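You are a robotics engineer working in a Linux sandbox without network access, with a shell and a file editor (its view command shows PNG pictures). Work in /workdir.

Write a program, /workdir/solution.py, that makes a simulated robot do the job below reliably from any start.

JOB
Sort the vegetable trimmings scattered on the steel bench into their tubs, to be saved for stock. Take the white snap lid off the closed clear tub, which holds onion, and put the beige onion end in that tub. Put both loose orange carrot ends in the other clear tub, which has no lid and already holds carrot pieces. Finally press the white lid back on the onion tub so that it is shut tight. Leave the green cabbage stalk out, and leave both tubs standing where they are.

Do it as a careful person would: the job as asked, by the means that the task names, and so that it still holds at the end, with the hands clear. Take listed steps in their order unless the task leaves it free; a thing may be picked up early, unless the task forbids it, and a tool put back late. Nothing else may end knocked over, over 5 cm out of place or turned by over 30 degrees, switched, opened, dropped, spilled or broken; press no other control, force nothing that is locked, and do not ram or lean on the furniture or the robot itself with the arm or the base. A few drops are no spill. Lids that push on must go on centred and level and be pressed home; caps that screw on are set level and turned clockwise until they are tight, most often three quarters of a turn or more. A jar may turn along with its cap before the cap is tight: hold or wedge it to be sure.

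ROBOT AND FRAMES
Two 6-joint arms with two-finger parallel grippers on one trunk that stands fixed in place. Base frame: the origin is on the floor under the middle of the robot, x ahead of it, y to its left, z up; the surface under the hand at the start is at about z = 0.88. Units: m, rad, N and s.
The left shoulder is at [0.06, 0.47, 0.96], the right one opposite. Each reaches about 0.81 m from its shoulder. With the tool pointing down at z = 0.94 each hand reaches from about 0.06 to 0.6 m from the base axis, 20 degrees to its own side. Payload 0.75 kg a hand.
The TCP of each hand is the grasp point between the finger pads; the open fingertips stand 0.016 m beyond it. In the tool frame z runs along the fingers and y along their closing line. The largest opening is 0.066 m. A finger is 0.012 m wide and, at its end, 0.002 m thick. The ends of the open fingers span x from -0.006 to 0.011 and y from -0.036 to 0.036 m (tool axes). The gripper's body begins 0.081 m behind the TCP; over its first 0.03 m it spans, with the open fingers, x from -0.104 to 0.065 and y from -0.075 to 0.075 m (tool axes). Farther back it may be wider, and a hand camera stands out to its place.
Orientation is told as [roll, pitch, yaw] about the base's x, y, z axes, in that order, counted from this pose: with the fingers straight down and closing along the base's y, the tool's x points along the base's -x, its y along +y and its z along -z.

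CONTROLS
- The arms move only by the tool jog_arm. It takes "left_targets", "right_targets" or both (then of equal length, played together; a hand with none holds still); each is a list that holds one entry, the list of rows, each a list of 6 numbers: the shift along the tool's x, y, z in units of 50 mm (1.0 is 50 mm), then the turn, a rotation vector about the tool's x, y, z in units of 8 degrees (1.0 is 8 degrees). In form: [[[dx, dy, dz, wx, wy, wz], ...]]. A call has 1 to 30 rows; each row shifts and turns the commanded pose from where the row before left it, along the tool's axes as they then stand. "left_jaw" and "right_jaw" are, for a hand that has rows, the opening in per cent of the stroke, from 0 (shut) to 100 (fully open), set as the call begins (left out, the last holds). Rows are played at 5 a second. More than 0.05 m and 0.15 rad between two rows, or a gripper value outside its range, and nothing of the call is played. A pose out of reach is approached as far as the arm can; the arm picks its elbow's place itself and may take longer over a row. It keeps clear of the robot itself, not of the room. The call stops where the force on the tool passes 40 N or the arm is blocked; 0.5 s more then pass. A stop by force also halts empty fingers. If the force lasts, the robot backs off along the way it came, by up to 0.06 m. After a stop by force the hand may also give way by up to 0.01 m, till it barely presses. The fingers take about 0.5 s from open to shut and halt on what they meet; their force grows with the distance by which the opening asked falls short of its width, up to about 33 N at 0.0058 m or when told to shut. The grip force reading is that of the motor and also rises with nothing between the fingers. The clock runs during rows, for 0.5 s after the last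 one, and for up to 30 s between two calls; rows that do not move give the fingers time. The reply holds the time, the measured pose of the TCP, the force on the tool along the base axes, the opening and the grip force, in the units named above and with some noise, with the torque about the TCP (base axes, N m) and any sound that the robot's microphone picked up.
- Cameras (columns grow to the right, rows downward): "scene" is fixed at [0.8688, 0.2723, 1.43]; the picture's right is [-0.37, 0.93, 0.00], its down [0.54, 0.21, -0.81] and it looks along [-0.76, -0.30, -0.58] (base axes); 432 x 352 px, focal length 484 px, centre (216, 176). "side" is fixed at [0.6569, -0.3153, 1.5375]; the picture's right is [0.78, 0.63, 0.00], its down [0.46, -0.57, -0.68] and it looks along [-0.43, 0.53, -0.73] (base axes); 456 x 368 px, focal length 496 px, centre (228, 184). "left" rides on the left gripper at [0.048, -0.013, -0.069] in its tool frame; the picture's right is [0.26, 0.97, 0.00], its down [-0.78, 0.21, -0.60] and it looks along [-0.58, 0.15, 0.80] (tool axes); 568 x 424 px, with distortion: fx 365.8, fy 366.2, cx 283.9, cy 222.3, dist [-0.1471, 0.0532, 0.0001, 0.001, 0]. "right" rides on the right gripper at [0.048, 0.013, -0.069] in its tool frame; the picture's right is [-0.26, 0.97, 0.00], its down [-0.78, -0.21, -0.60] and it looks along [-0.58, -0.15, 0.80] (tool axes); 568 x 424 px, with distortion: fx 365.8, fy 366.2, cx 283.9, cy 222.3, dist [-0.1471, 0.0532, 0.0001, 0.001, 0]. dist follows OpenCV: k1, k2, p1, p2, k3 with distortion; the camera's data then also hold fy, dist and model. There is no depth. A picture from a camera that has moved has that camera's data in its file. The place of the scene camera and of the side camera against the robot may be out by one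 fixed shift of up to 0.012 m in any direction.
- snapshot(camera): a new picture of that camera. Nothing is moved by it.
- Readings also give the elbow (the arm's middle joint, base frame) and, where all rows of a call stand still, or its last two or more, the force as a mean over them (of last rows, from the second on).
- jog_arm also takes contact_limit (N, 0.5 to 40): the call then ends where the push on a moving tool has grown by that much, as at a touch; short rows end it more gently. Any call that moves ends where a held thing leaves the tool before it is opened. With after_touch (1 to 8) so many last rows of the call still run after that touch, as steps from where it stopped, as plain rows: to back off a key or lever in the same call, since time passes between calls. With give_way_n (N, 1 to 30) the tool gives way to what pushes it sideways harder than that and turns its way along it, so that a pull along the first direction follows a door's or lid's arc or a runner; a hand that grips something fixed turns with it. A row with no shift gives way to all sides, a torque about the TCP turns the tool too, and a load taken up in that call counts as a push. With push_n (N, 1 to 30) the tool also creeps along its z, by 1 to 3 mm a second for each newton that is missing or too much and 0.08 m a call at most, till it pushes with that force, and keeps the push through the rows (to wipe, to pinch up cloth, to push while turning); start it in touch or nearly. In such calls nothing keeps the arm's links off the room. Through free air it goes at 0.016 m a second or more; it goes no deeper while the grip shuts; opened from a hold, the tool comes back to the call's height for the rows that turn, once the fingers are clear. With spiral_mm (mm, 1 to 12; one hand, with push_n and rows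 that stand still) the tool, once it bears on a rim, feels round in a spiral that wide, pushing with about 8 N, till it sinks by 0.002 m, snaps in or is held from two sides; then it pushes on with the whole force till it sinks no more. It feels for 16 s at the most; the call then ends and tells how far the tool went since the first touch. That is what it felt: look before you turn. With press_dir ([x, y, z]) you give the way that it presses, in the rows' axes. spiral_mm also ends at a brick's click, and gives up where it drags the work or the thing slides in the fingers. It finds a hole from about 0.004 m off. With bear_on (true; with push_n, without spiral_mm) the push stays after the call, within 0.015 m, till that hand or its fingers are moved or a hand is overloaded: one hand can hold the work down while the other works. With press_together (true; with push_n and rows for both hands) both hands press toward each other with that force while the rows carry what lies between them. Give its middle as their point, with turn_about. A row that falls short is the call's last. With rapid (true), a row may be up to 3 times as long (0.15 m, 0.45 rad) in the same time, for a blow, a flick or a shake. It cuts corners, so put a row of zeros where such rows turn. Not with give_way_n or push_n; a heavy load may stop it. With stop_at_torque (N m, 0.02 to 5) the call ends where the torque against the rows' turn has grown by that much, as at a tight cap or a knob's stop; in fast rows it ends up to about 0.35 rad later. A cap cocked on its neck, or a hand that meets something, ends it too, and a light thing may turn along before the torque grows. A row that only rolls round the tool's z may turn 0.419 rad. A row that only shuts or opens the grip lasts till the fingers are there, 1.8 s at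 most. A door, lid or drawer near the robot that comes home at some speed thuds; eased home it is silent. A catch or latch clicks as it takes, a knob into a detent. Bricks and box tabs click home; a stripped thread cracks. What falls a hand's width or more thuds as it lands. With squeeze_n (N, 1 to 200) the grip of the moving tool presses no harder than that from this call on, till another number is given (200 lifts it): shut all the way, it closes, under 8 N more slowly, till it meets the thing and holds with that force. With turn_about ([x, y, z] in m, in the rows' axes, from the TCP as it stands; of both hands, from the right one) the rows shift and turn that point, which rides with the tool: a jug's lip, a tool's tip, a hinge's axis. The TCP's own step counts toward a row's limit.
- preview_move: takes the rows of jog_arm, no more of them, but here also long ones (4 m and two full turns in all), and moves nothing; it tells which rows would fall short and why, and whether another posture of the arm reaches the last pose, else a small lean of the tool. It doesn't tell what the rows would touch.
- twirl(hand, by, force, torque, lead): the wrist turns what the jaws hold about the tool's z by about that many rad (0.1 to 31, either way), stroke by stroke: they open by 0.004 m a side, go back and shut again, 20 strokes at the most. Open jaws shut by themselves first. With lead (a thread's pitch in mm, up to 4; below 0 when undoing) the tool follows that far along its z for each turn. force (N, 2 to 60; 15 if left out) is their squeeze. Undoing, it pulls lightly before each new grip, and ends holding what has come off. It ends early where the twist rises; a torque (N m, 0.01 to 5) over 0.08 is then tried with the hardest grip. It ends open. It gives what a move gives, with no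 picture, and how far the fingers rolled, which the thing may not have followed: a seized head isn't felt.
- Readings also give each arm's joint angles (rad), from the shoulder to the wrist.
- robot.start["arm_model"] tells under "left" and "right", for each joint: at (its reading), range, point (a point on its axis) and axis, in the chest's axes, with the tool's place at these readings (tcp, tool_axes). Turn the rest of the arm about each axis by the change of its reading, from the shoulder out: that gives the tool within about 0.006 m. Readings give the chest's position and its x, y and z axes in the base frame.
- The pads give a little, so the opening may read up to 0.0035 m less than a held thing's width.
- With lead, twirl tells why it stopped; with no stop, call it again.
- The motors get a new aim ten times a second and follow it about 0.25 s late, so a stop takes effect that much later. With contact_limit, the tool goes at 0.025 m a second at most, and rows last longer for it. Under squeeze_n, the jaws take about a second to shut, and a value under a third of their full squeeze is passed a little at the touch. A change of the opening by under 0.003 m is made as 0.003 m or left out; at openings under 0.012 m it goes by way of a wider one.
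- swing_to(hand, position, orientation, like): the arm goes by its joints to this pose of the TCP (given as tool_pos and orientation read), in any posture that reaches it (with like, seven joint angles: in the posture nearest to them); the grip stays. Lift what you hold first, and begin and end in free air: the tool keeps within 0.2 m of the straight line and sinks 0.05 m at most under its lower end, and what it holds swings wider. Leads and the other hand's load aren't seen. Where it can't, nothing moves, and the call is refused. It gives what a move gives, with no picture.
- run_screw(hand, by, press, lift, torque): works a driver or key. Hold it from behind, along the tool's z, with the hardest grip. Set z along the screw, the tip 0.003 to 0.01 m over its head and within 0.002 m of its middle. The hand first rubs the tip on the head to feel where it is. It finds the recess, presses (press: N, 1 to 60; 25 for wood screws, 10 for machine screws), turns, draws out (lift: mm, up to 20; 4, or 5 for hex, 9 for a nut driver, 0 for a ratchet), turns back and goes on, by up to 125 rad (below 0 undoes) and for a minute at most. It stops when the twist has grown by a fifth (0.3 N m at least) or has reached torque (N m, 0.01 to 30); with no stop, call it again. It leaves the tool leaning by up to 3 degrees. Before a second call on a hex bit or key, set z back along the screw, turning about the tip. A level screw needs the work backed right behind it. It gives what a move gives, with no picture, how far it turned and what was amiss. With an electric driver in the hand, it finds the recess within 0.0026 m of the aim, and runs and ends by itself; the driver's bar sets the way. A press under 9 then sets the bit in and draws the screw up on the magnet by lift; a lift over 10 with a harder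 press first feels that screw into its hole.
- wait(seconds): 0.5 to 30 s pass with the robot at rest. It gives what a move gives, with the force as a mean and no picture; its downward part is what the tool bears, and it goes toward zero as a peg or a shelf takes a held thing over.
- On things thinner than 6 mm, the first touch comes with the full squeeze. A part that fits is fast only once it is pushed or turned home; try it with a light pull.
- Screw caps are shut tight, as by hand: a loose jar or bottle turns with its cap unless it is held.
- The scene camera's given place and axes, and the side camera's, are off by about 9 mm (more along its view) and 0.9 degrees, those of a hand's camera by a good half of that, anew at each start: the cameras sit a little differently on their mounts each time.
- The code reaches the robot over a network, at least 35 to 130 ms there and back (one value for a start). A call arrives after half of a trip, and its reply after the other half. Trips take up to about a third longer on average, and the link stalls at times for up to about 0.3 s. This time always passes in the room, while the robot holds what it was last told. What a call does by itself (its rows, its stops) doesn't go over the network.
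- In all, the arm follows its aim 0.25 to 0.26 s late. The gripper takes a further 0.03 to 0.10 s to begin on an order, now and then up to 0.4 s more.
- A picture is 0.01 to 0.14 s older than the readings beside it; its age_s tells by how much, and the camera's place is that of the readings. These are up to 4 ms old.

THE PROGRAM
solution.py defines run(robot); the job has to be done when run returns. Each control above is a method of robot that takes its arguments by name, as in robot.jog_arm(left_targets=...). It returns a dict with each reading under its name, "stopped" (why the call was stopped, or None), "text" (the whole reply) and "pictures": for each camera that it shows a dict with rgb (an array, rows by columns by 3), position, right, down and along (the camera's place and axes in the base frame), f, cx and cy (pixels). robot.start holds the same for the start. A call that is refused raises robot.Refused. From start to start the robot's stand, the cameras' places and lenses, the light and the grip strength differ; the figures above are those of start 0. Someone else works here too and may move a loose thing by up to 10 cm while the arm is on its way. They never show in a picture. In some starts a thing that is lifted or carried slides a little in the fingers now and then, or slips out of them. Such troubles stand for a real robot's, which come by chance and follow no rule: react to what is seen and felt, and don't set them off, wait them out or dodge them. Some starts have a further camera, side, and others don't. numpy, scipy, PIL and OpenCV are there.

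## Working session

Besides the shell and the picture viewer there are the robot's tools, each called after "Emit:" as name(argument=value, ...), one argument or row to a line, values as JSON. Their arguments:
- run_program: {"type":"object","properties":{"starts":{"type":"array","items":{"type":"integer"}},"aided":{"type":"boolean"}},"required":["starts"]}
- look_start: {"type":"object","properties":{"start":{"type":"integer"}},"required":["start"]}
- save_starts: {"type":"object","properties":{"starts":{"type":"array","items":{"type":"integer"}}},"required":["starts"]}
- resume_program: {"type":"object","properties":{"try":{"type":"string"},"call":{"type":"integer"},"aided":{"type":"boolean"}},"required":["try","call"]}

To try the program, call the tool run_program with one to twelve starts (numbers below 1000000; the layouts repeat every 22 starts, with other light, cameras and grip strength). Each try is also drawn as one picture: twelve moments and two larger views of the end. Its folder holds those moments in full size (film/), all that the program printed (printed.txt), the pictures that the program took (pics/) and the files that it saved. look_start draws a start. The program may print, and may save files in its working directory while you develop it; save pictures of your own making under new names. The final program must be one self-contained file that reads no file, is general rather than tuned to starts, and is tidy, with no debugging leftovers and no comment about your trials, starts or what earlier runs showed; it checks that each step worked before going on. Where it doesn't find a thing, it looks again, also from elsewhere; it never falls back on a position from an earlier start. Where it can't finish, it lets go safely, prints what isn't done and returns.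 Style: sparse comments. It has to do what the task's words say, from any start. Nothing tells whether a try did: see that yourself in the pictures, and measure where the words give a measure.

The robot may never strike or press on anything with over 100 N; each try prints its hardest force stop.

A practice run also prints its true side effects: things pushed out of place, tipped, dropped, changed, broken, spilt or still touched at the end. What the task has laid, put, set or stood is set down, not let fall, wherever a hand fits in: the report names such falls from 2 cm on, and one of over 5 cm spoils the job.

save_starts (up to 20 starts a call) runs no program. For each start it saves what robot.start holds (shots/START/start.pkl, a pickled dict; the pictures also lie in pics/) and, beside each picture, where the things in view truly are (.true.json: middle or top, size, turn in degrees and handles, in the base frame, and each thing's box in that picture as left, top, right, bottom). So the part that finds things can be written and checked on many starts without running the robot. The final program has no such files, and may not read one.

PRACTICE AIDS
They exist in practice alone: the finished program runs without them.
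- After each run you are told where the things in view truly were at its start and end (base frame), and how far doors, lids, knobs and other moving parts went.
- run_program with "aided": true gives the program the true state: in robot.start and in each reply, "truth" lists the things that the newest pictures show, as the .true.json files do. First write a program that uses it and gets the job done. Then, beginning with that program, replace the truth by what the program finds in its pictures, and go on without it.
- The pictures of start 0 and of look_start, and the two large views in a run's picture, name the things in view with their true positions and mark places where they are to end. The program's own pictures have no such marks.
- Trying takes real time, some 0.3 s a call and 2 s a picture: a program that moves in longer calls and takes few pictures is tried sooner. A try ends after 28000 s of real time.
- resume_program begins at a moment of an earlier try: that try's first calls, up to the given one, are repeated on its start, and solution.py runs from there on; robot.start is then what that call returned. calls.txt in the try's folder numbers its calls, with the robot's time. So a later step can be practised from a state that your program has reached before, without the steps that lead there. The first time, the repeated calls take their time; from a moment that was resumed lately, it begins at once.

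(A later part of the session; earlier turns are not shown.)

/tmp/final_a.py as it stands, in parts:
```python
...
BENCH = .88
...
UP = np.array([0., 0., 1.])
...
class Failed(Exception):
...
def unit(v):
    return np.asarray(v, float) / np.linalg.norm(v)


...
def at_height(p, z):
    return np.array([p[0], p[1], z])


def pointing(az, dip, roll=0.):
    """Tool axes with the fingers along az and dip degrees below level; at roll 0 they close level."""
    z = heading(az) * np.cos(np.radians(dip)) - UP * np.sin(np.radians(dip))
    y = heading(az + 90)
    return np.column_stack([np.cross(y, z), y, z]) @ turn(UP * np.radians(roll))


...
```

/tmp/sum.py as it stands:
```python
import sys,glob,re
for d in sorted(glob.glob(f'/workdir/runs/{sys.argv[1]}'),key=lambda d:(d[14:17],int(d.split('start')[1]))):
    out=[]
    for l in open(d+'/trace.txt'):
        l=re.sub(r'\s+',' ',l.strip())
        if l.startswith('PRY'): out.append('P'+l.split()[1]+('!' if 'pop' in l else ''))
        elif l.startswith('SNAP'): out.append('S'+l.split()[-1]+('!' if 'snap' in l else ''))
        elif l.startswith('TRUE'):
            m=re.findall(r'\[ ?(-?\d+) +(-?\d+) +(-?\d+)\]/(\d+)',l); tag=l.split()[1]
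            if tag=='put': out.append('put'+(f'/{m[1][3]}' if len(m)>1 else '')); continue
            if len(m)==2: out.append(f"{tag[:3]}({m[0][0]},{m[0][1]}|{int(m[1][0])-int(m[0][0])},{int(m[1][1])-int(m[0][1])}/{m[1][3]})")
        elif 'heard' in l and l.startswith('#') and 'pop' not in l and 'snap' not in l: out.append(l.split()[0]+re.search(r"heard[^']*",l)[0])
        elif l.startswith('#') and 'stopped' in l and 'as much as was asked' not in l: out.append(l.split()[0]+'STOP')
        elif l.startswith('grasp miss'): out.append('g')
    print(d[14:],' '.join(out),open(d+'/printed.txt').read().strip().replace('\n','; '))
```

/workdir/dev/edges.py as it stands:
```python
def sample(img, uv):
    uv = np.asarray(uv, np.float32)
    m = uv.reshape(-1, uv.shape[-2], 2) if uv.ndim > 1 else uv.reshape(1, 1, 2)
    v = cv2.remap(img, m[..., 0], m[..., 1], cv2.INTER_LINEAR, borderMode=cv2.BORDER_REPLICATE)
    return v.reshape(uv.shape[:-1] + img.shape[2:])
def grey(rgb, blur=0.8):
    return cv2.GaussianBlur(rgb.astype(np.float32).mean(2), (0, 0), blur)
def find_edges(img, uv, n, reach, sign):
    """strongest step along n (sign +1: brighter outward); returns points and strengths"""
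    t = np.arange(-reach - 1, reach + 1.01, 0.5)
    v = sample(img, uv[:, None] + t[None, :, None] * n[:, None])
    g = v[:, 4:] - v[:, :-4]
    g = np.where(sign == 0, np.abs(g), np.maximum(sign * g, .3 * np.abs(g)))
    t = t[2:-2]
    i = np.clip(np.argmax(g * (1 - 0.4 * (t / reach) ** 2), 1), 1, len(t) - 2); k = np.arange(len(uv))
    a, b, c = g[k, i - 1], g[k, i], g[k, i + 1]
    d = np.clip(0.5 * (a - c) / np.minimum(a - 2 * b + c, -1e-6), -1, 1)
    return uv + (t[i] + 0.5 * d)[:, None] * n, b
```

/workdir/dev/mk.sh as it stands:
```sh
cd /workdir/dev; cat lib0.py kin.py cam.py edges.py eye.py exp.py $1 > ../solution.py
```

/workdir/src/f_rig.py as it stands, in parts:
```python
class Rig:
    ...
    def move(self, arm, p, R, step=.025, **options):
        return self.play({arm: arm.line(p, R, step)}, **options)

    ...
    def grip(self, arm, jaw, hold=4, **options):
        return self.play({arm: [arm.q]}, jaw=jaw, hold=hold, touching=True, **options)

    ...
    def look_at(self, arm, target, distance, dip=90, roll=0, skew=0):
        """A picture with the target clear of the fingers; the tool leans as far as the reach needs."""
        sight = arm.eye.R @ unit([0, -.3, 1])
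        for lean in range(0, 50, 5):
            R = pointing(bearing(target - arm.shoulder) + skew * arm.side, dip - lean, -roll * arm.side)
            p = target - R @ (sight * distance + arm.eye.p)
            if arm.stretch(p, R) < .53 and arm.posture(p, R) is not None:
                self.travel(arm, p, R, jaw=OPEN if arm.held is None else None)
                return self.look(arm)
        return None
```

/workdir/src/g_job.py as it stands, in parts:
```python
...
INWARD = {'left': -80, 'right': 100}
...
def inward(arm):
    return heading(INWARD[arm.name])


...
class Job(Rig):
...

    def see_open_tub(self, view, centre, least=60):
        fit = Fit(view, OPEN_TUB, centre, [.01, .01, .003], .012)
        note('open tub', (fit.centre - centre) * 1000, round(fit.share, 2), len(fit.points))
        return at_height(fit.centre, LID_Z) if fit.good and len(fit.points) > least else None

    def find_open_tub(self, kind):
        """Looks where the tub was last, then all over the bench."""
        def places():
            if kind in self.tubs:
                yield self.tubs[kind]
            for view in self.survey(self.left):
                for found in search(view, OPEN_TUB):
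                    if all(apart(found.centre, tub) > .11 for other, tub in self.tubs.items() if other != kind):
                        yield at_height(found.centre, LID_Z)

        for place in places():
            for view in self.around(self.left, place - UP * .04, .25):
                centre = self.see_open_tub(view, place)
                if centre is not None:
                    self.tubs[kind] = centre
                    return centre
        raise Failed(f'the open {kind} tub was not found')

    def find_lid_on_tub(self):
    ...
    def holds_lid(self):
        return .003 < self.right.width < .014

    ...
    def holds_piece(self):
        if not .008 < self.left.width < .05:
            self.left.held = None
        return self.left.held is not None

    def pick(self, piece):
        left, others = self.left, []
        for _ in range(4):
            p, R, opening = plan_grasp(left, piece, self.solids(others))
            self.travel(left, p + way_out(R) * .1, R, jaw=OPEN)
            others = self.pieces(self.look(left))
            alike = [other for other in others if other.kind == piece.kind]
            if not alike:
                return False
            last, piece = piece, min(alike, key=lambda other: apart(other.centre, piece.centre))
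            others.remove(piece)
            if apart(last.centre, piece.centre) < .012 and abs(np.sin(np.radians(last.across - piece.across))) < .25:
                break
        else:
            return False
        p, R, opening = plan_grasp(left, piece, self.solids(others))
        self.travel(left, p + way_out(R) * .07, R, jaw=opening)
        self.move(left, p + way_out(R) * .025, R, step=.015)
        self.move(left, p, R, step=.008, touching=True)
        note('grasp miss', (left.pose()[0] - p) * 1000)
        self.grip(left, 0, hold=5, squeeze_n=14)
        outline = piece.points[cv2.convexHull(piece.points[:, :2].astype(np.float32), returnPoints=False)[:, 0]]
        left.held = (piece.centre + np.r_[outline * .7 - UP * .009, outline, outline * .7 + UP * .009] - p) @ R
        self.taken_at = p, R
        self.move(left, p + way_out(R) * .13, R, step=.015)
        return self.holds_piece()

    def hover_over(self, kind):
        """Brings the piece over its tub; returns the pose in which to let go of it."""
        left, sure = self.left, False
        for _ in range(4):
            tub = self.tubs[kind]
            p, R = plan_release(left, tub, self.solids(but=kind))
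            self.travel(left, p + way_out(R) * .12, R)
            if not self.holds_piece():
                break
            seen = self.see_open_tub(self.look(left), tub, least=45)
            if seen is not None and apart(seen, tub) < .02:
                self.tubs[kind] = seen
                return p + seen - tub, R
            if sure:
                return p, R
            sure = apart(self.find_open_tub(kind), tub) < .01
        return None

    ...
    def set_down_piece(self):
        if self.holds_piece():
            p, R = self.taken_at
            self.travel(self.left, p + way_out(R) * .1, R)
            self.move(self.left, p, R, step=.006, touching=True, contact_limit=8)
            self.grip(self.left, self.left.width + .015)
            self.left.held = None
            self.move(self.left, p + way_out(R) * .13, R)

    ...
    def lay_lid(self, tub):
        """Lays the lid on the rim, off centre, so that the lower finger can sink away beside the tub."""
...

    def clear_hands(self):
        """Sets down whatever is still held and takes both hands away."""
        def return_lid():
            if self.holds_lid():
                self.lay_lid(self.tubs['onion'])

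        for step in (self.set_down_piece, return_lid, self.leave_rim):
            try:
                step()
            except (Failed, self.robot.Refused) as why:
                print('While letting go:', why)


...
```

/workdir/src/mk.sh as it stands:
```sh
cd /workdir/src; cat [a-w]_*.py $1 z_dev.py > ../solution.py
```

View /tmp/v.png

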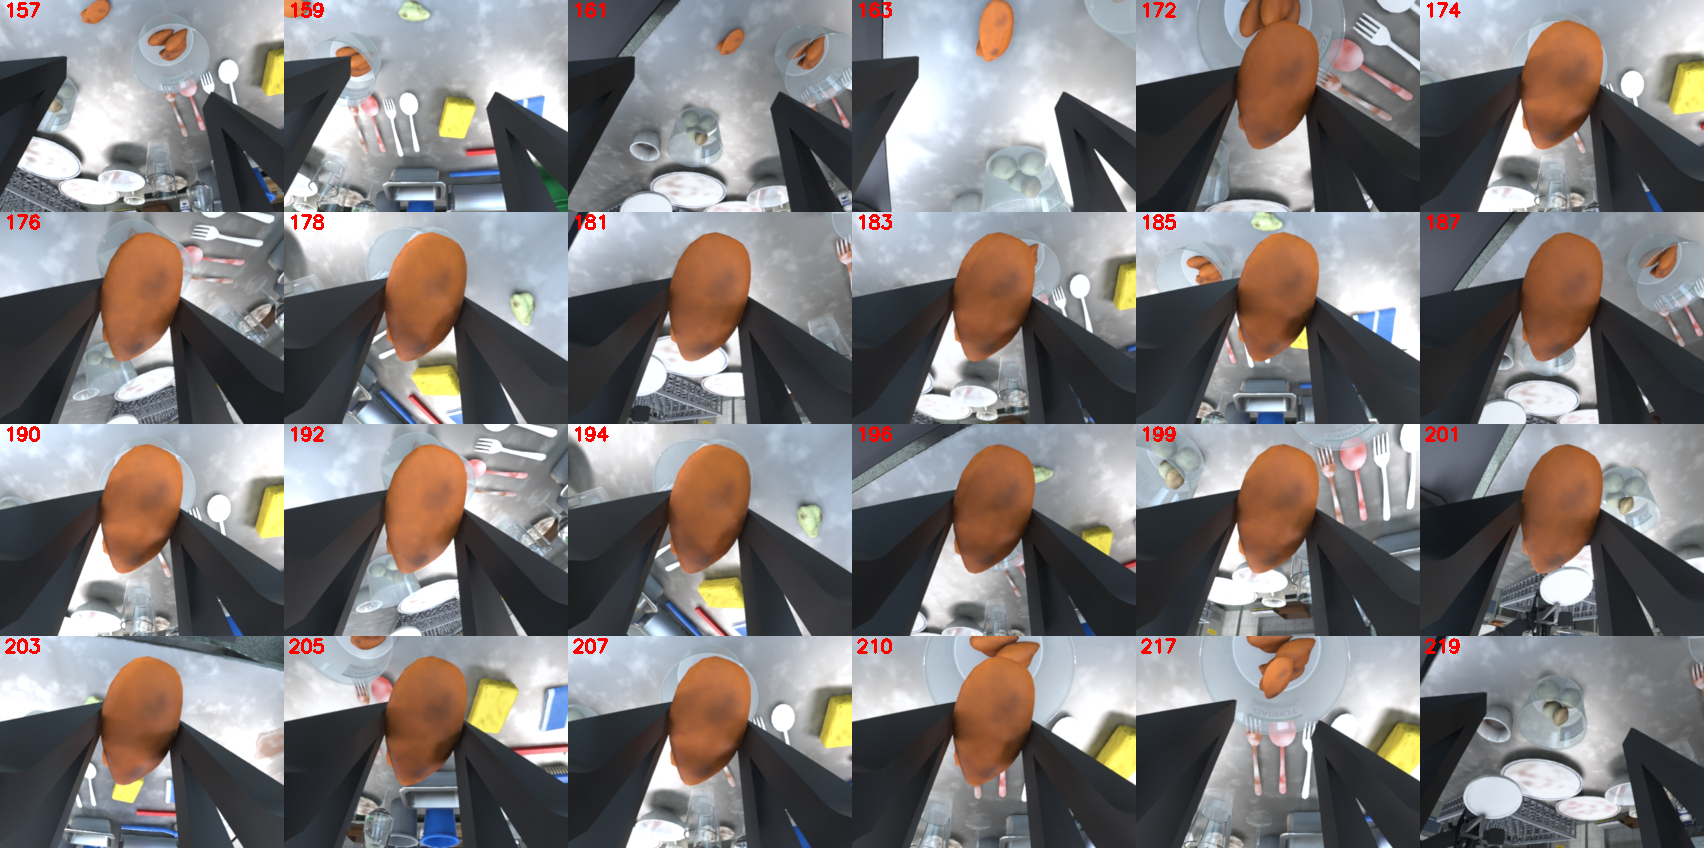

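```bash
cd /workdir/src; python3 - <<'E'
s=open('f_rig.py').read()
a='''        """A picture with the target clear of the fingers; the tool leans as far as the reach needs."""
        sight = arm.eye.R @ unit([0, -.3, 1])
'''
b='''        """A picture with the target clear of the fingers and their load; the tool leans as far as the reach needs."""
        sight = arm.eye.R @ unit([0 if arm.held is None else .5, -.3, 1])
'''
assert a in s
open('f_rig.py','w').write(s.replace(a,b))
E
cat > x11.py <<'E'
_pick = Job.pick
def pick(self, piece):
    ok = _pick(self, piece); self.n = getattr(self, 'n', 0) + 1
    self.tubs[piece.kind] = self.tubs[piece.kind] + [[.03, -.03, 0], [-.025, .02, 0], [-.05, .08, 0]][(self.n - 1) % 3]
    return ok
Job.pick = pick
E
sh mk.sh x11.py
```

```text
(no output)
```

Emit:
run_program(
  starts=[205,204,203],
  aided=true,
)

```text
start 205: the program ran to its end; ended at 414 s after 230 calls; force stops 0; side effects: none; picture: runs/043_start205/film.png
truly, at the start (base frame, m): food tub middle [0.4, -0.02, 0.921], turned 90.0 degrees; onion end middle [0.299, 0.059, 0.89], turned 90.0 degrees; carrot end middle [0.302, 0.153, 0.889], turned 91.0 degrees; food tub middle [0.4, 0.24, 0.921], turned 90.0 degrees; carrot end middle [0.405, 0.11, 0.888], turned 91.0 degrees; food tub lid middle [0.4, -0.02, 0.961], turned 90.0 degrees; peeled onion half middle [0.374, -0.02, 0.895], turned 90.0 degrees; ramekin middle [0.36, -0.16, 0.9], turned 90.0 degrees; old carrot piece middle [0.387, 0.238, 0.892], turned 101.0 degrees; old carrot piece middle [0.419, 0.246, 0.893], turned 101.0 degrees; cabbage stalk middle [0.321, 0.36, 0.89], turned 90.0 degrees; table spoon middle [0.573, 0.25, 0.885], turned -179.0 degrees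; fork middle [0.577, 0.205, 0.885], turned 178.0 degrees; table spoon middle [0.571, 0.34, 0.885], turned -177.0 degrees; fork middle [0.587, 0.295, 0.885], turned -177.0 degrees
truly, at the end (base frame, m): food tub middle [0.398, -0.022, 0.921], turned 89.0 degrees; onion end middle [0.431, -0.024, 0.898], turned 89.0 degrees; carrot end middle [0.396, 0.246, 0.906], turned 127.0 degrees; food tub middle [0.399, 0.245, 0.921], turned 92.0 degrees; carrot end middle [0.398, 0.277, 0.895], turned 177.0 degrees; cabbage stalk middle [0.321, 0.36, 0.89], turned 90.0 degrees; old carrot piece middle [0.384, 0.242, 0.892], turned 104.0 degrees; old carrot piece middle [0.419, 0.252, 0.893], turned 103.0 degrees; ramekin middle [0.36, -0.16, 0.9], turned 90.0 degrees; sponge middle [0.54, 0.44, 0.896]; table spoon middle [0.571, 0.34, 0.885], turned -177.0 degrees; table spoon middle [0.573, 0.25, 0.885], turned -179.0 degrees; fork middle [0.587, 0.295, 0.885], turned -177.0 degrees; fork middle [0.577, 0.205, 0.885], turned 178.0 degrees; dinner plate middle [0.6, -0.26, 0.892], turned 90.0 degrees; food tub lid middle [0.398, -0.022, 0.961], turned 89.0 degrees

start 204: the program ran to its end; ended at 260 s after 139 calls; force stops 0; side effects: none; picture: runs/043_start204/film.png
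truly, at the start (base frame, m): food tub middle [0.45, -0.02, 0.921], turned 90.0 degrees; onion end middle [0.349, 0.059, 0.89], turned 90.0 degrees; carrot end middle [0.352, 0.153, 0.889], turned 91.0 degrees; food tub middle [0.45, 0.24, 0.921], turned 90.0 degrees; carrot end middle [0.455, 0.11, 0.888], turned 91.0 degrees; food tub lid middle [0.45, -0.02, 0.961], turned 90.0 degrees; ramekin middle [0.41, -0.16, 0.9], turned 90.0 degrees; peeled onion half middle [0.424, -0.02, 0.895], turned 90.0 degrees; old carrot piece middle [0.437, 0.238, 0.892], turned 101.0 degrees; peeled onion half middle [0.463, 0.002, 0.895], turned 90.0 degrees; old carrot piece middle [0.469, 0.246, 0.893], turned 101.0 degrees; cabbage stalk middle [0.371, 0.36, 0.89], turned 90.0 degrees; table spoon middle [0.623, 0.25, 0.885], turned -179.0 degrees; fork middle [0.627, 0.205, 0.885], turned 178.0 degrees
truly, at the end (base frame, m): food tub middle [0.45, -0.026, 0.921], turned 89.0 degrees; onion end middle [0.348, 0.061, 0.89], turned 89.0 degrees; carrot end middle [0.352, 0.153, 0.889], turned 91.0 degrees; food tub middle [0.45, 0.24, 0.921], turned 90.0 degrees; carrot end middle [0.455, 0.11, 0.888], turned 91.0 degrees; cabbage stalk middle [0.371, 0.36, 0.89], turned 90.0 degrees; old carrot piece middle [0.437, 0.238, 0.892], turned 101.0 degrees; old carrot piece middle [0.469, 0.246, 0.893], turned 101.0 degrees; ramekin middle [0.41, -0.16, 0.9], turned 90.0 degrees; sponge middle [0.59, 0.44, 0.896]; table spoon middle [0.621, 0.34, 0.885], turned -177.0 degrees; table spoon middle [0.623, 0.25, 0.885], turned -179.0 degrees; fork middle [0.637, 0.295, 0.885], turned -177.0 degrees; food tub lid middle [0.483, -0.084, 0.937], turned 63.0 degrees; fork middle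 [0.627, 0.205, 0.885], turned 178.0 degrees; wiping cloth middle [0.601, 0.6, 0.883], its own corners [[0.658, 0.56, 0.881], [0.659, 0.565, 0.883], [0.658, 0.567, 0.884], [0.656, 0.562, 0.887]], 27% lying open
Stopped: the open onion tub was not found
Not done: put the onion end in its tub
Not done: put both carrot ends in their tub
Not done: press the lid back on

start 203: the program ran to its end; ended at 433 s after 246 calls; force stops 0; side effects: none; picture: runs/043_start203/film.png
truly, at the start (base frame, m): food tub middle [0.4, 0.03, 0.921], turned 90.0 degrees; onion end middle [0.299, 0.109, 0.89], turned 90.0 degrees; carrot end middle [0.302, 0.203, 0.889], turned 91.0 degrees; food tub middle [0.4, 0.29, 0.921], turned 90.0 degrees; carrot end middle [0.405, 0.16, 0.888], turned 91.0 degrees; food tub lid middle [0.4, 0.03, 0.961], turned 90.0 degrees; old carrot piece middle [0.387, 0.288, 0.892], turned 101.0 degrees; old carrot piece middle [0.419, 0.296, 0.893], turned 101.0 degrees; peeled onion half middle [0.374, 0.03, 0.895], turned 90.0 degrees; cabbage stalk middle [0.321, 0.41, 0.89], turned 90.0 degrees; peeled onion half middle [0.413, 0.007, 0.895], turned 90.0 degrees; table spoon middle [0.573, 0.3, 0.885], turned -179.0 degrees; fork middle [0.577, 0.255, 0.885], turned 178.0 degrees; ramekin middle [0.36, -0.11, 0.9], turned 90.0 degrees; fork middle [0.587, 0.345, 0.885], turned -177.0 degrees; table spoon middle [0.571, 0.39, 0.885], turned -177.0 degrees
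truly, at the end (base frame, m): food tub middle [0.4, 0.026, 0.921], turned 89.0 degrees; onion end middle [0.401, 0.014, 0.912], turned 107.0 degrees; carrot end middle [0.397, 0.298, 0.911], turned 103.0 degrees; food tub middle [0.4, 0.29, 0.921], turned 90.0 degrees; carrot end middle [0.395, 0.324, 0.896], turned -157.0 degrees; cabbage stalk middle [0.321, 0.41, 0.89], turned 90.0 degrees; old carrot piece middle [0.387, 0.288, 0.892], turned 101.0 degrees; old carrot piece middle [0.415, 0.297, 0.893], turned 93.0 degrees; table spoon middle [0.571, 0.39, 0.885], turned -177.0 degrees; sponge middle [0.54, 0.49, 0.896]; table spoon middle [0.573, 0.3, 0.885], turned -179.0 degrees; ramekin middle [0.36, -0.11, 0.9], turned 90.0 degrees; fork middle [0.587, 0.345, 0.885], turned -177.0 degrees; fork middle [0.577, 0.255, 0.885], turned 178.0 degrees; food tub lid middle [0.4, 0.026, 0.961], turned 82.0 degrees; dinner plate middle [0.6, -0.21, 0.892], turned 90.0 degrees
```

```bash
cd /workdir; python3 /tmp/sum.py '043*'; for s in 203 204 205; do echo $s; grep -h -B1 "open tub" runs/043_start$s/trace.txt | grep -v '^--' | sed 's/  */ /g' | awk '/^#/{split($2,a,"<"); printf "%s %s<%s ",$1,a[1],a[2]; next}{print}' | cut -c1-110; done
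```

```text
043_start203 P10! pop(398,31|0,0/0) g put/23 g put/25 g put/26 tou(399,26|0,-21/26) ope(399,26|-1,-24/21) dow(399,26|-1,-29/8) out(399,26|-1,-29/8) nud(401,27|0,0/0) S12! end(400,26|0,0/0) 
043_start204 P10 P12! pop(449,-23|0,0/0) g tou(450,-26|33,-50/23) ope(450,-26|33,-52/21) dow(450,-26|33,-55/9) out(450,-26|33,-58/66) Stopped: the open onion tub was not found; Not done: put the onion end in its tub; Not done: put both carrot ends in their tub; Not done: press the lid back on
043_start205 P10! pop(399,-17|0,0/0) g put/24 g put/25 g put/26 tou(400,-21|3,-20/25) ope(400,-21|3,-21/18) dow(400,-21|4,-25/7) out(400,-21|4,-25/7) nud(400,-20|0,0/0) S18! end(398,-22|0,0/0) 
203
#23 look_at<around  open tub [-0.126 1.0439 -0.6234] 0.95 145
#68 look_at<around  open tub [ 0.6166 -3.9484 1.2885] 0.81 123
#81 hover_over<put  open tub [-20.802 -11.0749 -6.4249] 0.45 17
#83 look_at<around  open tub [ 9.7591 -18.0415 0.5597] 0.37 35
#85 look_at<around  open tub [ 0.1826 -32.612 1.3186] 0.39 32
#87 look_at<around  open tub [ 11.9356 -10.6351 0.0786] 0.44 51
#91 look_at<around  open tub [ 0.3931 -0.8116 2.6346] 0.7 70
#93 hover_over<put  open tub [ 2.8463 -1.2679 0.1426] 0.94 47
#101 stood_still<put  open tub [-0.349 0.5606 0.4109] 0.86 57
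#118 hover_over<put  open tub [ 25.1959 -22.2164 -0.047 ] 0.92 74
#120 look_at<around  open tub [ 24.2961 -23.8905 1.1665] 0.89 67
#122 hover_over<put  open tub [ 2.0199 1.073 -1.6887] 1.0 53
#130 stood_still<put  open tub [ 0.562 0.1137 -1.1409] 0.96 76
#147 hover_over<put  open tub [ 4.3092 -27.8715 -1.5501] 0.5 22
#149 look_at<around  open tub [ 3.6668 12.4742 10.5474] 0.3 24
#151 look_at<around  open tub [-9.5246 -8.104 5.0614] 0.3 26
#153 look_at<around  open tub [27.2239 3.9355 0.8091] 0.26 20
#173 look_at<around  open tub [0.3781 0.9997 0.0239] 0.93 86
#175 hover_over<put  open tub [ 0.7193 0.2644 -1.5092] 0.88 45
#177 look_at<around  open tub [-0.9436 -0.5465 0.0556] 0.96 87
#179 hover_over<put  open tub [ 0.8201 0.3245 -0.463 ] 0.94 44
#187 stood_still<put  open tub [ 0.9683 0.2439 -0.414 ] 0.94 74
#195 look_at<around  open tub [-1.2524 1.8434 1.0963] 0.85 130
#203 lay_lid<shut_tub  TRUE open tub[399 26 921]/0 lid[398 2 976]/21
204
#23 look_at<around  open tub [0.0216 0.7421 1.0255] 0.84 131
#77 look_at<around  open tub [-1.6825 -3.7055 1.2276] 0.78 123
#94 hover_over<put  open tub [-2.8568 2.0483 -1.8594] 0.43 20
#96 look_at<around  open tub [ 1.2867 11.1908 1.8219] 0.45 50
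#98 look_at<around  open tub [-30.0882 29.8793 0.7496] 0.66 60
#100 look_at<around  open tub [-15.586 -6.911 -0.3873] 0.33 37
#130 lay_lid<return_lid  TRUE open tub[450 -26 921]/0 lid[483 -78 981]/21
205
#23 look_at<around  open tub [ 0.1921 -1.1405 -0.7474] 0.86 134
#68 look_at<around  open tub [ 2.2186 -2.8109 0.3383] 0.78 123
#81 hover_over<put  open tub [-23.4704 -0.3628 -3.2537] 0.5 16
#83 look_at<around  open tub [24.3708 -8.9438 1.3059] 0.34 44
#85 look_at<around  open tub [ 0.9026 -24.9669 1.0755] 0.29 31
#87 look_at<around  open tub [-11.4411 -15.4828 -10.8466] 0.29 36
#91 look_at<around  open tub [-0.2713 -0.9732 0.5951] 0.78 87
#93 hover_over<put  open tub [ 0.9967 -0.1068 0.534 ] 0.9 47
#101 stood_still<put  open tub [ 1.053 -0.1738 0.7705] 0.83 49
#118 hover_over<put  open tub [ 25.4351 -22.9381 -1.6559] 0.83 77
#120 look_at<around  open tub [ 23.857 -23.3305 -1.0082] 0.92 87
#122 hover_over<put  open tub [ 1.7835 -0.3898 -1.8818] 0.93 53
#130 stood_still<put  open tub [-0.0222 0.4516 -1.9126] 0.95 76
#143 hover_over<put  open tub [25.0253 1.2776 1.039 ] 0.39 21
#145 look_at<around  open tub [-2.1144 7.3344 6.8178] 0.35 42
#147 look_at<around  open tub [ 8.6336 -17.3003 -4.563 ] 0.32 38
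#149 look_at<around  open tub [21.8485 8.6572 1.8833] 0.32 34
#155 look_at<around  open tub [-0.3351 0.5004 -1.992 ] 0.85 106
#157 hover_over<put  open tub [ 2.0071 0.1665 -3.3501] 0.9 45
#159 look_at<around  open tub [ 0.1861 0.3451 -1.3467] 0.78 94
#161 hover_over<put  open tub [ 0.8079 0.0037 -3.1331] 0.86 44
#169 stood_still<put  open tub [ 1.4551 5.2665 -2.7466] 0.98 79
#177 look_at<around  open tub [ 1.1671 0.0791 -0.0739] 0.81 114
#185 lay_lid<shut_tub  TRUE open tub[400 -21 921]/0 lid[403 -42 976]/18
```

```bash
cd /workdir/src; python3 - <<'E'
s=open('g_job.py').read()
def rep(a,b,n=1):
    global s
    assert s.count(a)==n,(a,s.count(a))
    s=s.replace(a,b)
rep("def see_open_tub(self, view, centre, least=60):","def see_open_tub(self, view, centre):")
rep("if fit.good and len(fit.points) > least else None","if fit.good and len(fit.points) > (36 if fit.share > .8 else 55) else None")
rep(", tub, least=45)",", tub)",2)
rep('''        """Looks where the tub was last, then all over the bench."""''','''        """Looks where the tub was last, then all over the bench, and once more with an empty hand."""''')
rep("""        raise Failed(f'the open {kind} tub was not found')
""","""        if self.holds_piece():
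            self.set_down_piece()
            return self.find_open_tub(kind)
        raise Failed(f'the open {kind} tub was not found')
""")
rep("""        for _ in range(4):
            tub = self.tubs[kind]
""","""        for _ in range(4):
            if not self.holds_piece():
                break
            tub = self.tubs[kind]
""")
rep("""            if not self.holds_piece():
                break
            seen = """,'''            seen = ''')
rep(s[s.index("    def clear_hands"):s.index("            try:\n                step()")],'''    def set_down_lid(self):
        """Lays the lid on its tub or, without one, on whatever is where the tub stood."""
        if not self.holds_lid():
            return
        try:
            self.lay_lid(self.find_open_tub('onion'))
        except Failed:
            p, R = at_height(self.home, BENCH + .06) - inward(self.right) * .06, pointing(INWARD['right'], 20, 90)
            self.move(self.right, p + UP * .12, R)
            self.move(self.right, p, R, step=.005, touching=True, contact_limit=5)
            self.grip(self.right, .03)

    def clear_hands(self):
        for step in (self.set_down_piece, self.set_down_lid, self.leave_rim):
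''')
open('g_job.py','w').write(s)
E
sed -n '/def hover_over/,/def stood_still/p' g_job.py; sh mk.sh x11.py
```

```text
    def hover_over(self, kind):
        """Brings the piece over its tub; returns the pose in which to let go of it."""
        left, sure = self.left, False
        for _ in range(4):
            if not self.holds_piece():
                break
            tub = self.tubs[kind]
            p, R = plan_release(left, tub, self.solids(but=kind))
            self.travel(left, p + way_out(R) * .12, R)
            seen = self.see_open_tub(self.look(left), tub)
            if seen is not None and apart(seen, tub) < .02:
                self.tubs[kind] = seen
                return p + seen - tub, R
            if sure:
                return p, R
            sure = apart(self.find_open_tub(kind), tub) < .01
        return None

    def put(self, kind):
        left, pose = self.left, self.hover_over(kind)
        if pose is None:
            return False
        p, R = pose
        way = way_out(R)
        self.move(left, p + way * .075, R, step=.015)
        self.move(left, p + way * .035, R, step=.012)
        free = max(CONTENTS - (p + left.held @ R.T)[:, 2].min(), 0) if self.holds_piece() else .035
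        self.move(left, p + way * free, R, step=.005, touching=True, contact_limit=25)
        if free > 0:
            self.move(left, p, R, step=.005, touching=True, contact_limit=5)
        above = left.pose()[0][2] - p[2] - free
        note('put miss', (left.pose()[0] - p) * 1000)
        tru('put')
        placed = self.holds_piece() and above < .015
        if placed:
            self.grip(left, left.width + .007)
            left.held = None
        self.move(left, p + way * .12, R, step=.012)
        return placed and self.stood_still(kind)

    def stood_still(self, kind):
```

Emit:
run_program(
  starts=[204,207],
  aided=true,
)

```text
start 204: the program ran to its end; ended at 508 s after 293 calls; force stops 0; side effects: old tub was pushed out of place; picture: runs/044_start204/film.png
truly, at the start (base frame, m): food tub middle [0.45, -0.02, 0.921], turned 90.0 degrees; onion end middle [0.349, 0.059, 0.89], turned 90.0 degrees; carrot end middle [0.352, 0.153, 0.889], turned 91.0 degrees; food tub middle [0.45, 0.24, 0.921], turned 90.0 degrees; carrot end middle [0.455, 0.11, 0.888], turned 91.0 degrees; food tub lid middle [0.45, -0.02, 0.961], turned 90.0 degrees; ramekin middle [0.41, -0.16, 0.9], turned 90.0 degrees; peeled onion half middle [0.424, -0.02, 0.895], turned 90.0 degrees; old carrot piece middle [0.437, 0.238, 0.892], turned 101.0 degrees; peeled onion half middle [0.463, 0.002, 0.895], turned 90.0 degrees; old carrot piece middle [0.469, 0.246, 0.893], turned 101.0 degrees; cabbage stalk middle [0.371, 0.36, 0.89], turned 90.0 degrees; table spoon middle [0.623, 0.25, 0.885], turned -179.0 degrees; fork middle [0.627, 0.205, 0.885], turned 178.0 degrees
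truly, at the end (base frame, m): food tub middle [0.452, -0.024, 0.921], turned 87.0 degrees; onion end middle [0.452, -0.027, 0.908], turned 147.0 degrees; carrot end middle [0.488, 0.292, 0.908], turned 150.0 degrees; food tub middle [0.482, 0.292, 0.921], turned 76.0 degrees; carrot end middle [0.478, 0.308, 0.892], turned -162.0 degrees; cabbage stalk middle [0.371, 0.36, 0.89], turned 90.0 degrees; old carrot piece middle [0.456, 0.28, 0.892], turned 126.0 degrees; old carrot piece middle [0.497, 0.269, 0.893], turned 64.0 degrees; ramekin middle [0.41, -0.16, 0.9], turned 90.0 degrees; sponge middle [0.59, 0.44, 0.896]; table spoon middle [0.621, 0.34, 0.885], turned -177.0 degrees; table spoon middle [0.623, 0.25, 0.885], turned -179.0 degrees; fork middle [0.637, 0.295, 0.885], turned -177.0 degrees; food tub lid middle [0.452, -0.024, 0.961], turned 86.0 degrees; fork middle [0.627, 0.205, 0.885], turned 178.0 degrees; wiping cloth middle [0.601, 0.6, 0.883], its own corners [[0.658, 0.56, 0.881], [0.659, 0.565, 0.883], [0.658, 0.567, 0.884], [0.656, 0.562, 0.887]], 27% lying open

start 207: the program ran to its end; ended at 433 s after 261 calls; force stops 0; side effects: none; picture: runs/044_start207/film.png
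truly, at the start (base frame, m): food tub middle [0.45, -0.02, 0.921], turned 90.0 degrees; onion end middle [0.349, 0.059, 0.89], turned 90.0 degrees; carrot end middle [0.352, 0.153, 0.889], turned 91.0 degrees; food tub middle [0.45, 0.24, 0.921], turned 90.0 degrees; carrot end middle [0.455, 0.11, 0.888], turned 91.0 degrees; food tub lid middle [0.45, -0.02, 0.961], turned 90.0 degrees; old carrot piece middle [0.437, 0.238, 0.892], turned 101.0 degrees; ramekin middle [0.41, -0.16, 0.9], turned 90.0 degrees; peeled onion half middle [0.424, -0.02, 0.895], turned 90.0 degrees; old carrot piece middle [0.469, 0.246, 0.893], turned 101.0 degrees; peeled onion half middle [0.463, -0.043, 0.895], turned 90.0 degrees; cabbage stalk middle [0.371, 0.36, 0.89], turned 90.0 degrees; peeled onion half middle [0.463, 0.002, 0.895], turned 90.0 degrees; table spoon middle [0.623, 0.25, 0.885], turned -179.0 degrees; fork middle [0.627, 0.205, 0.885], turned 178.0 degrees; table spoon middle [0.621, 0.34, 0.885], turned -177.0 degrees
truly, at the end (base frame, m): food tub middle [0.456, -0.024, 0.921], turned 88.0 degrees; onion end middle [0.457, -0.031, 0.91], turned 126.0 degrees; carrot end middle [0.461, 0.238, 0.92], turned 131.0 degrees; food tub middle [0.45, 0.241, 0.921], turned 90.0 degrees; carrot end middle [0.447, 0.264, 0.897], turned 122.0 degrees; cabbage stalk middle [0.371, 0.36, 0.89], turned 90.0 degrees; old carrot piece middle [0.435, 0.238, 0.892], turned 103.0 degrees; old carrot piece middle [0.465, 0.247, 0.893], turned 89.0 degrees; ramekin middle [0.41, -0.16, 0.9], turned 90.0 degrees; sponge middle [0.59, 0.44, 0.896]; table spoon middle [0.621, 0.34, 0.885], turned -177.0 degrees; table spoon middle [0.623, 0.25, 0.885], turned -179.0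 degrees; fork middle [0.637, 0.295, 0.885], turned -177.0 degrees; food tub lid middle [0.456, -0.024, 0.961], turned 89.0 degrees; fork middle [0.627, 0.205, 0.885], turned 178.0 degrees
```

```bash
cd /workdir; python3 /tmp/sum.py '044*'; for s in 204 207; do echo $s; grep -h -B1 "^ *open tub" runs/044_start$s/trace.txt | grep -v '^--' | sed 's/  */ /g' | awk '/^#/{split($2,a,"<"); printf "%s %s<%s ",$1,a[1],a[2]; next}{print}' | cut -c1-110; done
```

```text
044_start204 P10 P12! pop(452,-22|0,0/0) g put/25 put/26 g put/25 g put/25 tou(453,-26|0,-18/25) ope(453,-26|1,-20/20) dow(453,-26|2,-24/7) out(453,-26|2,-24/7) nud(455,-24|0,0/0) S18! end(452,-24|0,0/0) 
044_start207 P10 P12 P14! pop(456,-22|-1,0/0) g put/24 put/24 g put/26 g put/26 tou(457,-25|2,-18/25) ope(457,-25|2,-20/22) dow(457,-25|2,-25/7) out(457,-25|2,-25/7) nud(458,-23|0,0/0) S15! end(456,-24|0,0/0) 
204
#23 look_at<around  open tub [-1.0402 1.2634 1.2671] 0.82 128
#77 look_at<around  open tub [-0.5543 -4.4265 1.6915] 0.75 119
#94 hover_over<put  open tub [-14.1732 5.4259 2.0275] 0.41 14
#96 look_at<around  open tub [-4.2528 14.1176 -6.1948] 0.45 49
#98 look_at<around  open tub [-19.9768 15.9058 -10.5616] 0.44 47
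#100 look_at<around  open tub [ -9.8044 -12.1047 7.6641] 0.4 46
#112 look_at<around  open tub [0.6313 0.4673 2.213 ] 0.8 104
#114 hover_over<put  open tub [ 3.6122 -2.1449 -0.2322] 0.91 49
#121 hover_over<put  open tub [ 0.1713 -0.1782 -0.0252] 0.75 39
#123 look_at<around  open tub [-2.9523 1.147 2.6374] 0.75 96
#125 hover_over<put  open tub [ 3.4804 -1.3251 -0.1938] 0.84 43
#132 stood_still<put  open tub [-0.7227 0.1739 -2.5239] 0.79 46
#134 look_at<around  open tub [-0.849 1.4839 1.57 ] 0.85 134
#151 hover_over<put  open tub [-12.3436 -18.35 3.6249] 0.52 30
#153 look_at<around  open tub [-19.1121 21.5604 0.294 ] 0.26 27
#155 look_at<around  open tub [-16.1819 26.9221 -0.1186] 0.34 32
#157 look_at<around  open tub [16.1766 28.2224 2.6458] 0.26 28
#175 look_at<around  open tub [4.2305 3.1153 1.6684] 0.78 93
#177 hover_over<put  open tub [ 2.8279 -1.0422 0.1128] 0.88 58
#185 stood_still<put  open tub [ 1.8687 -1.423 0.4547] 0.96 81
#198 hover_over<put  open tub [ 1.8932 13.2426 1.798 ] 0.41 23
#200 look_at<around  open tub [-4.629 1.1413 -2.9039] 0.17 22
#202 look_at<around  open tub [8.9541 8.4515 2.1736] 0.31 38
#204 look_at<around  open tub [ 6.7264 -29.0722 6.0417] 0.3 26
#222 look_at<around  open tub [-0.3119 2.7677 2.2969] 0.78 96
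#224 hover_over<put  open tub [ 2.608 -1.3155 0.1899] 0.88 52
#232 stood_still<put  open tub [0.2663 0.6196 0.1481] 0.85 72
#240 look_at<around  open tub [-0.2463 1.317 1.6733] 0.85 135
207
#23 look_at<around  open tub [-1.8022 -0.0612 0.1089] 0.88 132
#86 look_at<around  open tub [ 2.5192 -2.3179 1.7886] 0.78 117
#97 hover_over<put  open tub [-11.0343 2.68 3.1829] 0.5 26
#99 look_at<around  open tub [10.0515 3.7984 -2.2137] 0.48 63
#101 look_at<around  open tub [-26.8599 13.8878 -6.4757] 0.51 49
#103 look_at<around  open tub [12.9164 15.2084 0.5633] 0.45 55
#115 look_at<around  open tub [-1.3559 -1.3372 1.686 ] 0.77 98
#117 hover_over<put  open tub [ 2.5377 -1.485 0.4794] 0.79 48
#119 look_at<around  open tub [ 0.6754 -0.5117 2.253 ] 0.76 97
#121 hover_over<put  open tub [ 3.7827 -1.4472 -0.2438] 0.85 51
#128 hover_over<put  open tub [-0.2819 0.8971 0.342 ] 0.82 46
#135 stood_still<put  open tub [ 0.8732 -1.3211 0.0139] 0.8 55
#137 look_at<around  open tub [-1.8059 1.0787 2.218 ] 0.81 116
#154 hover_over<put  open tub [ 23.5458 -19.8903 -0.8059] 0.85 79
#156 look_at<around  open tub [ 21.4665 -20.0144 0.2264] 0.84 76
#158 hover_over<put  open tub [ 1.0856 -0.0789 -0.0457] 0.97 68
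#166 stood_still<put  open tub [0.4194 0.1005 0.2108] 0.97 88
#179 hover_over<put  open tub [22.1449 0.5631 5.9975] 0.43 26
#181 look_at<around  open tub [ 2.8636 15.8926 5.059 ] 0.39 45
#183 look_at<around  open tub [ 9.7974 -22.5412 -4.7905] 0.43 48
#185 look_at<around  open tub [27.2722 7.8407 2.0533] 0.46 42
#191 look_at<around  open tub [2.8416 1.7557 0.2439] 0.84 95
#193 hover_over<put  open tub [ 1.5159 -0.0021 0.35 ] 0.98 64
#201 stood_still<put  open tub [0.0622 0.6766 0.6578] 0.95 84
#209 look_at<around  open tub [-0.129 0.3796 1.7876] 0.76 110
```

```bash
cd /workdir; ls; ls src; wc -l src/*.py /tmp/final_a.py; ls runs | tail -5
```

```text
dev
pics
runs
shots
solution.py
src
start0
summ.py
a_base.py
b_arm.py
c_cam.py
d_round.py
e_pieces.py
f_rig.py
g_job.py
mk.sh
mkfinal.py
x0.py
x1.py
x10.py
x11.py
x2.py
x3.py
x4.py
x5.py
x6.py
x7.py
x8.py
x9.py
z_dev.py
    71 src/a_base.py
   136 src/b_arm.py
   107 src/c_cam.py
   164 src/d_round.py
   124 src/e_pieces.py
    74 src/f_rig.py
   502 src/g_job.py
     4 src/mkfinal.py
     6 src/x0.py
    16 src/x1.py
    27 src/x10.py
     6 src/x11.py
     4 src/x2.py
    24 src/x3.py
    17 src/x4.py
    19 src/x5.py
    20 src/x6.py
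    10 src/x7.py
    18 src/x8.py
    60 src/x9.py
    50 src/z_dev.py
  1145 /tmp/final_a.py
  2604 total
043_start203
043_start204
043_start205
044_start204
044_start207
```

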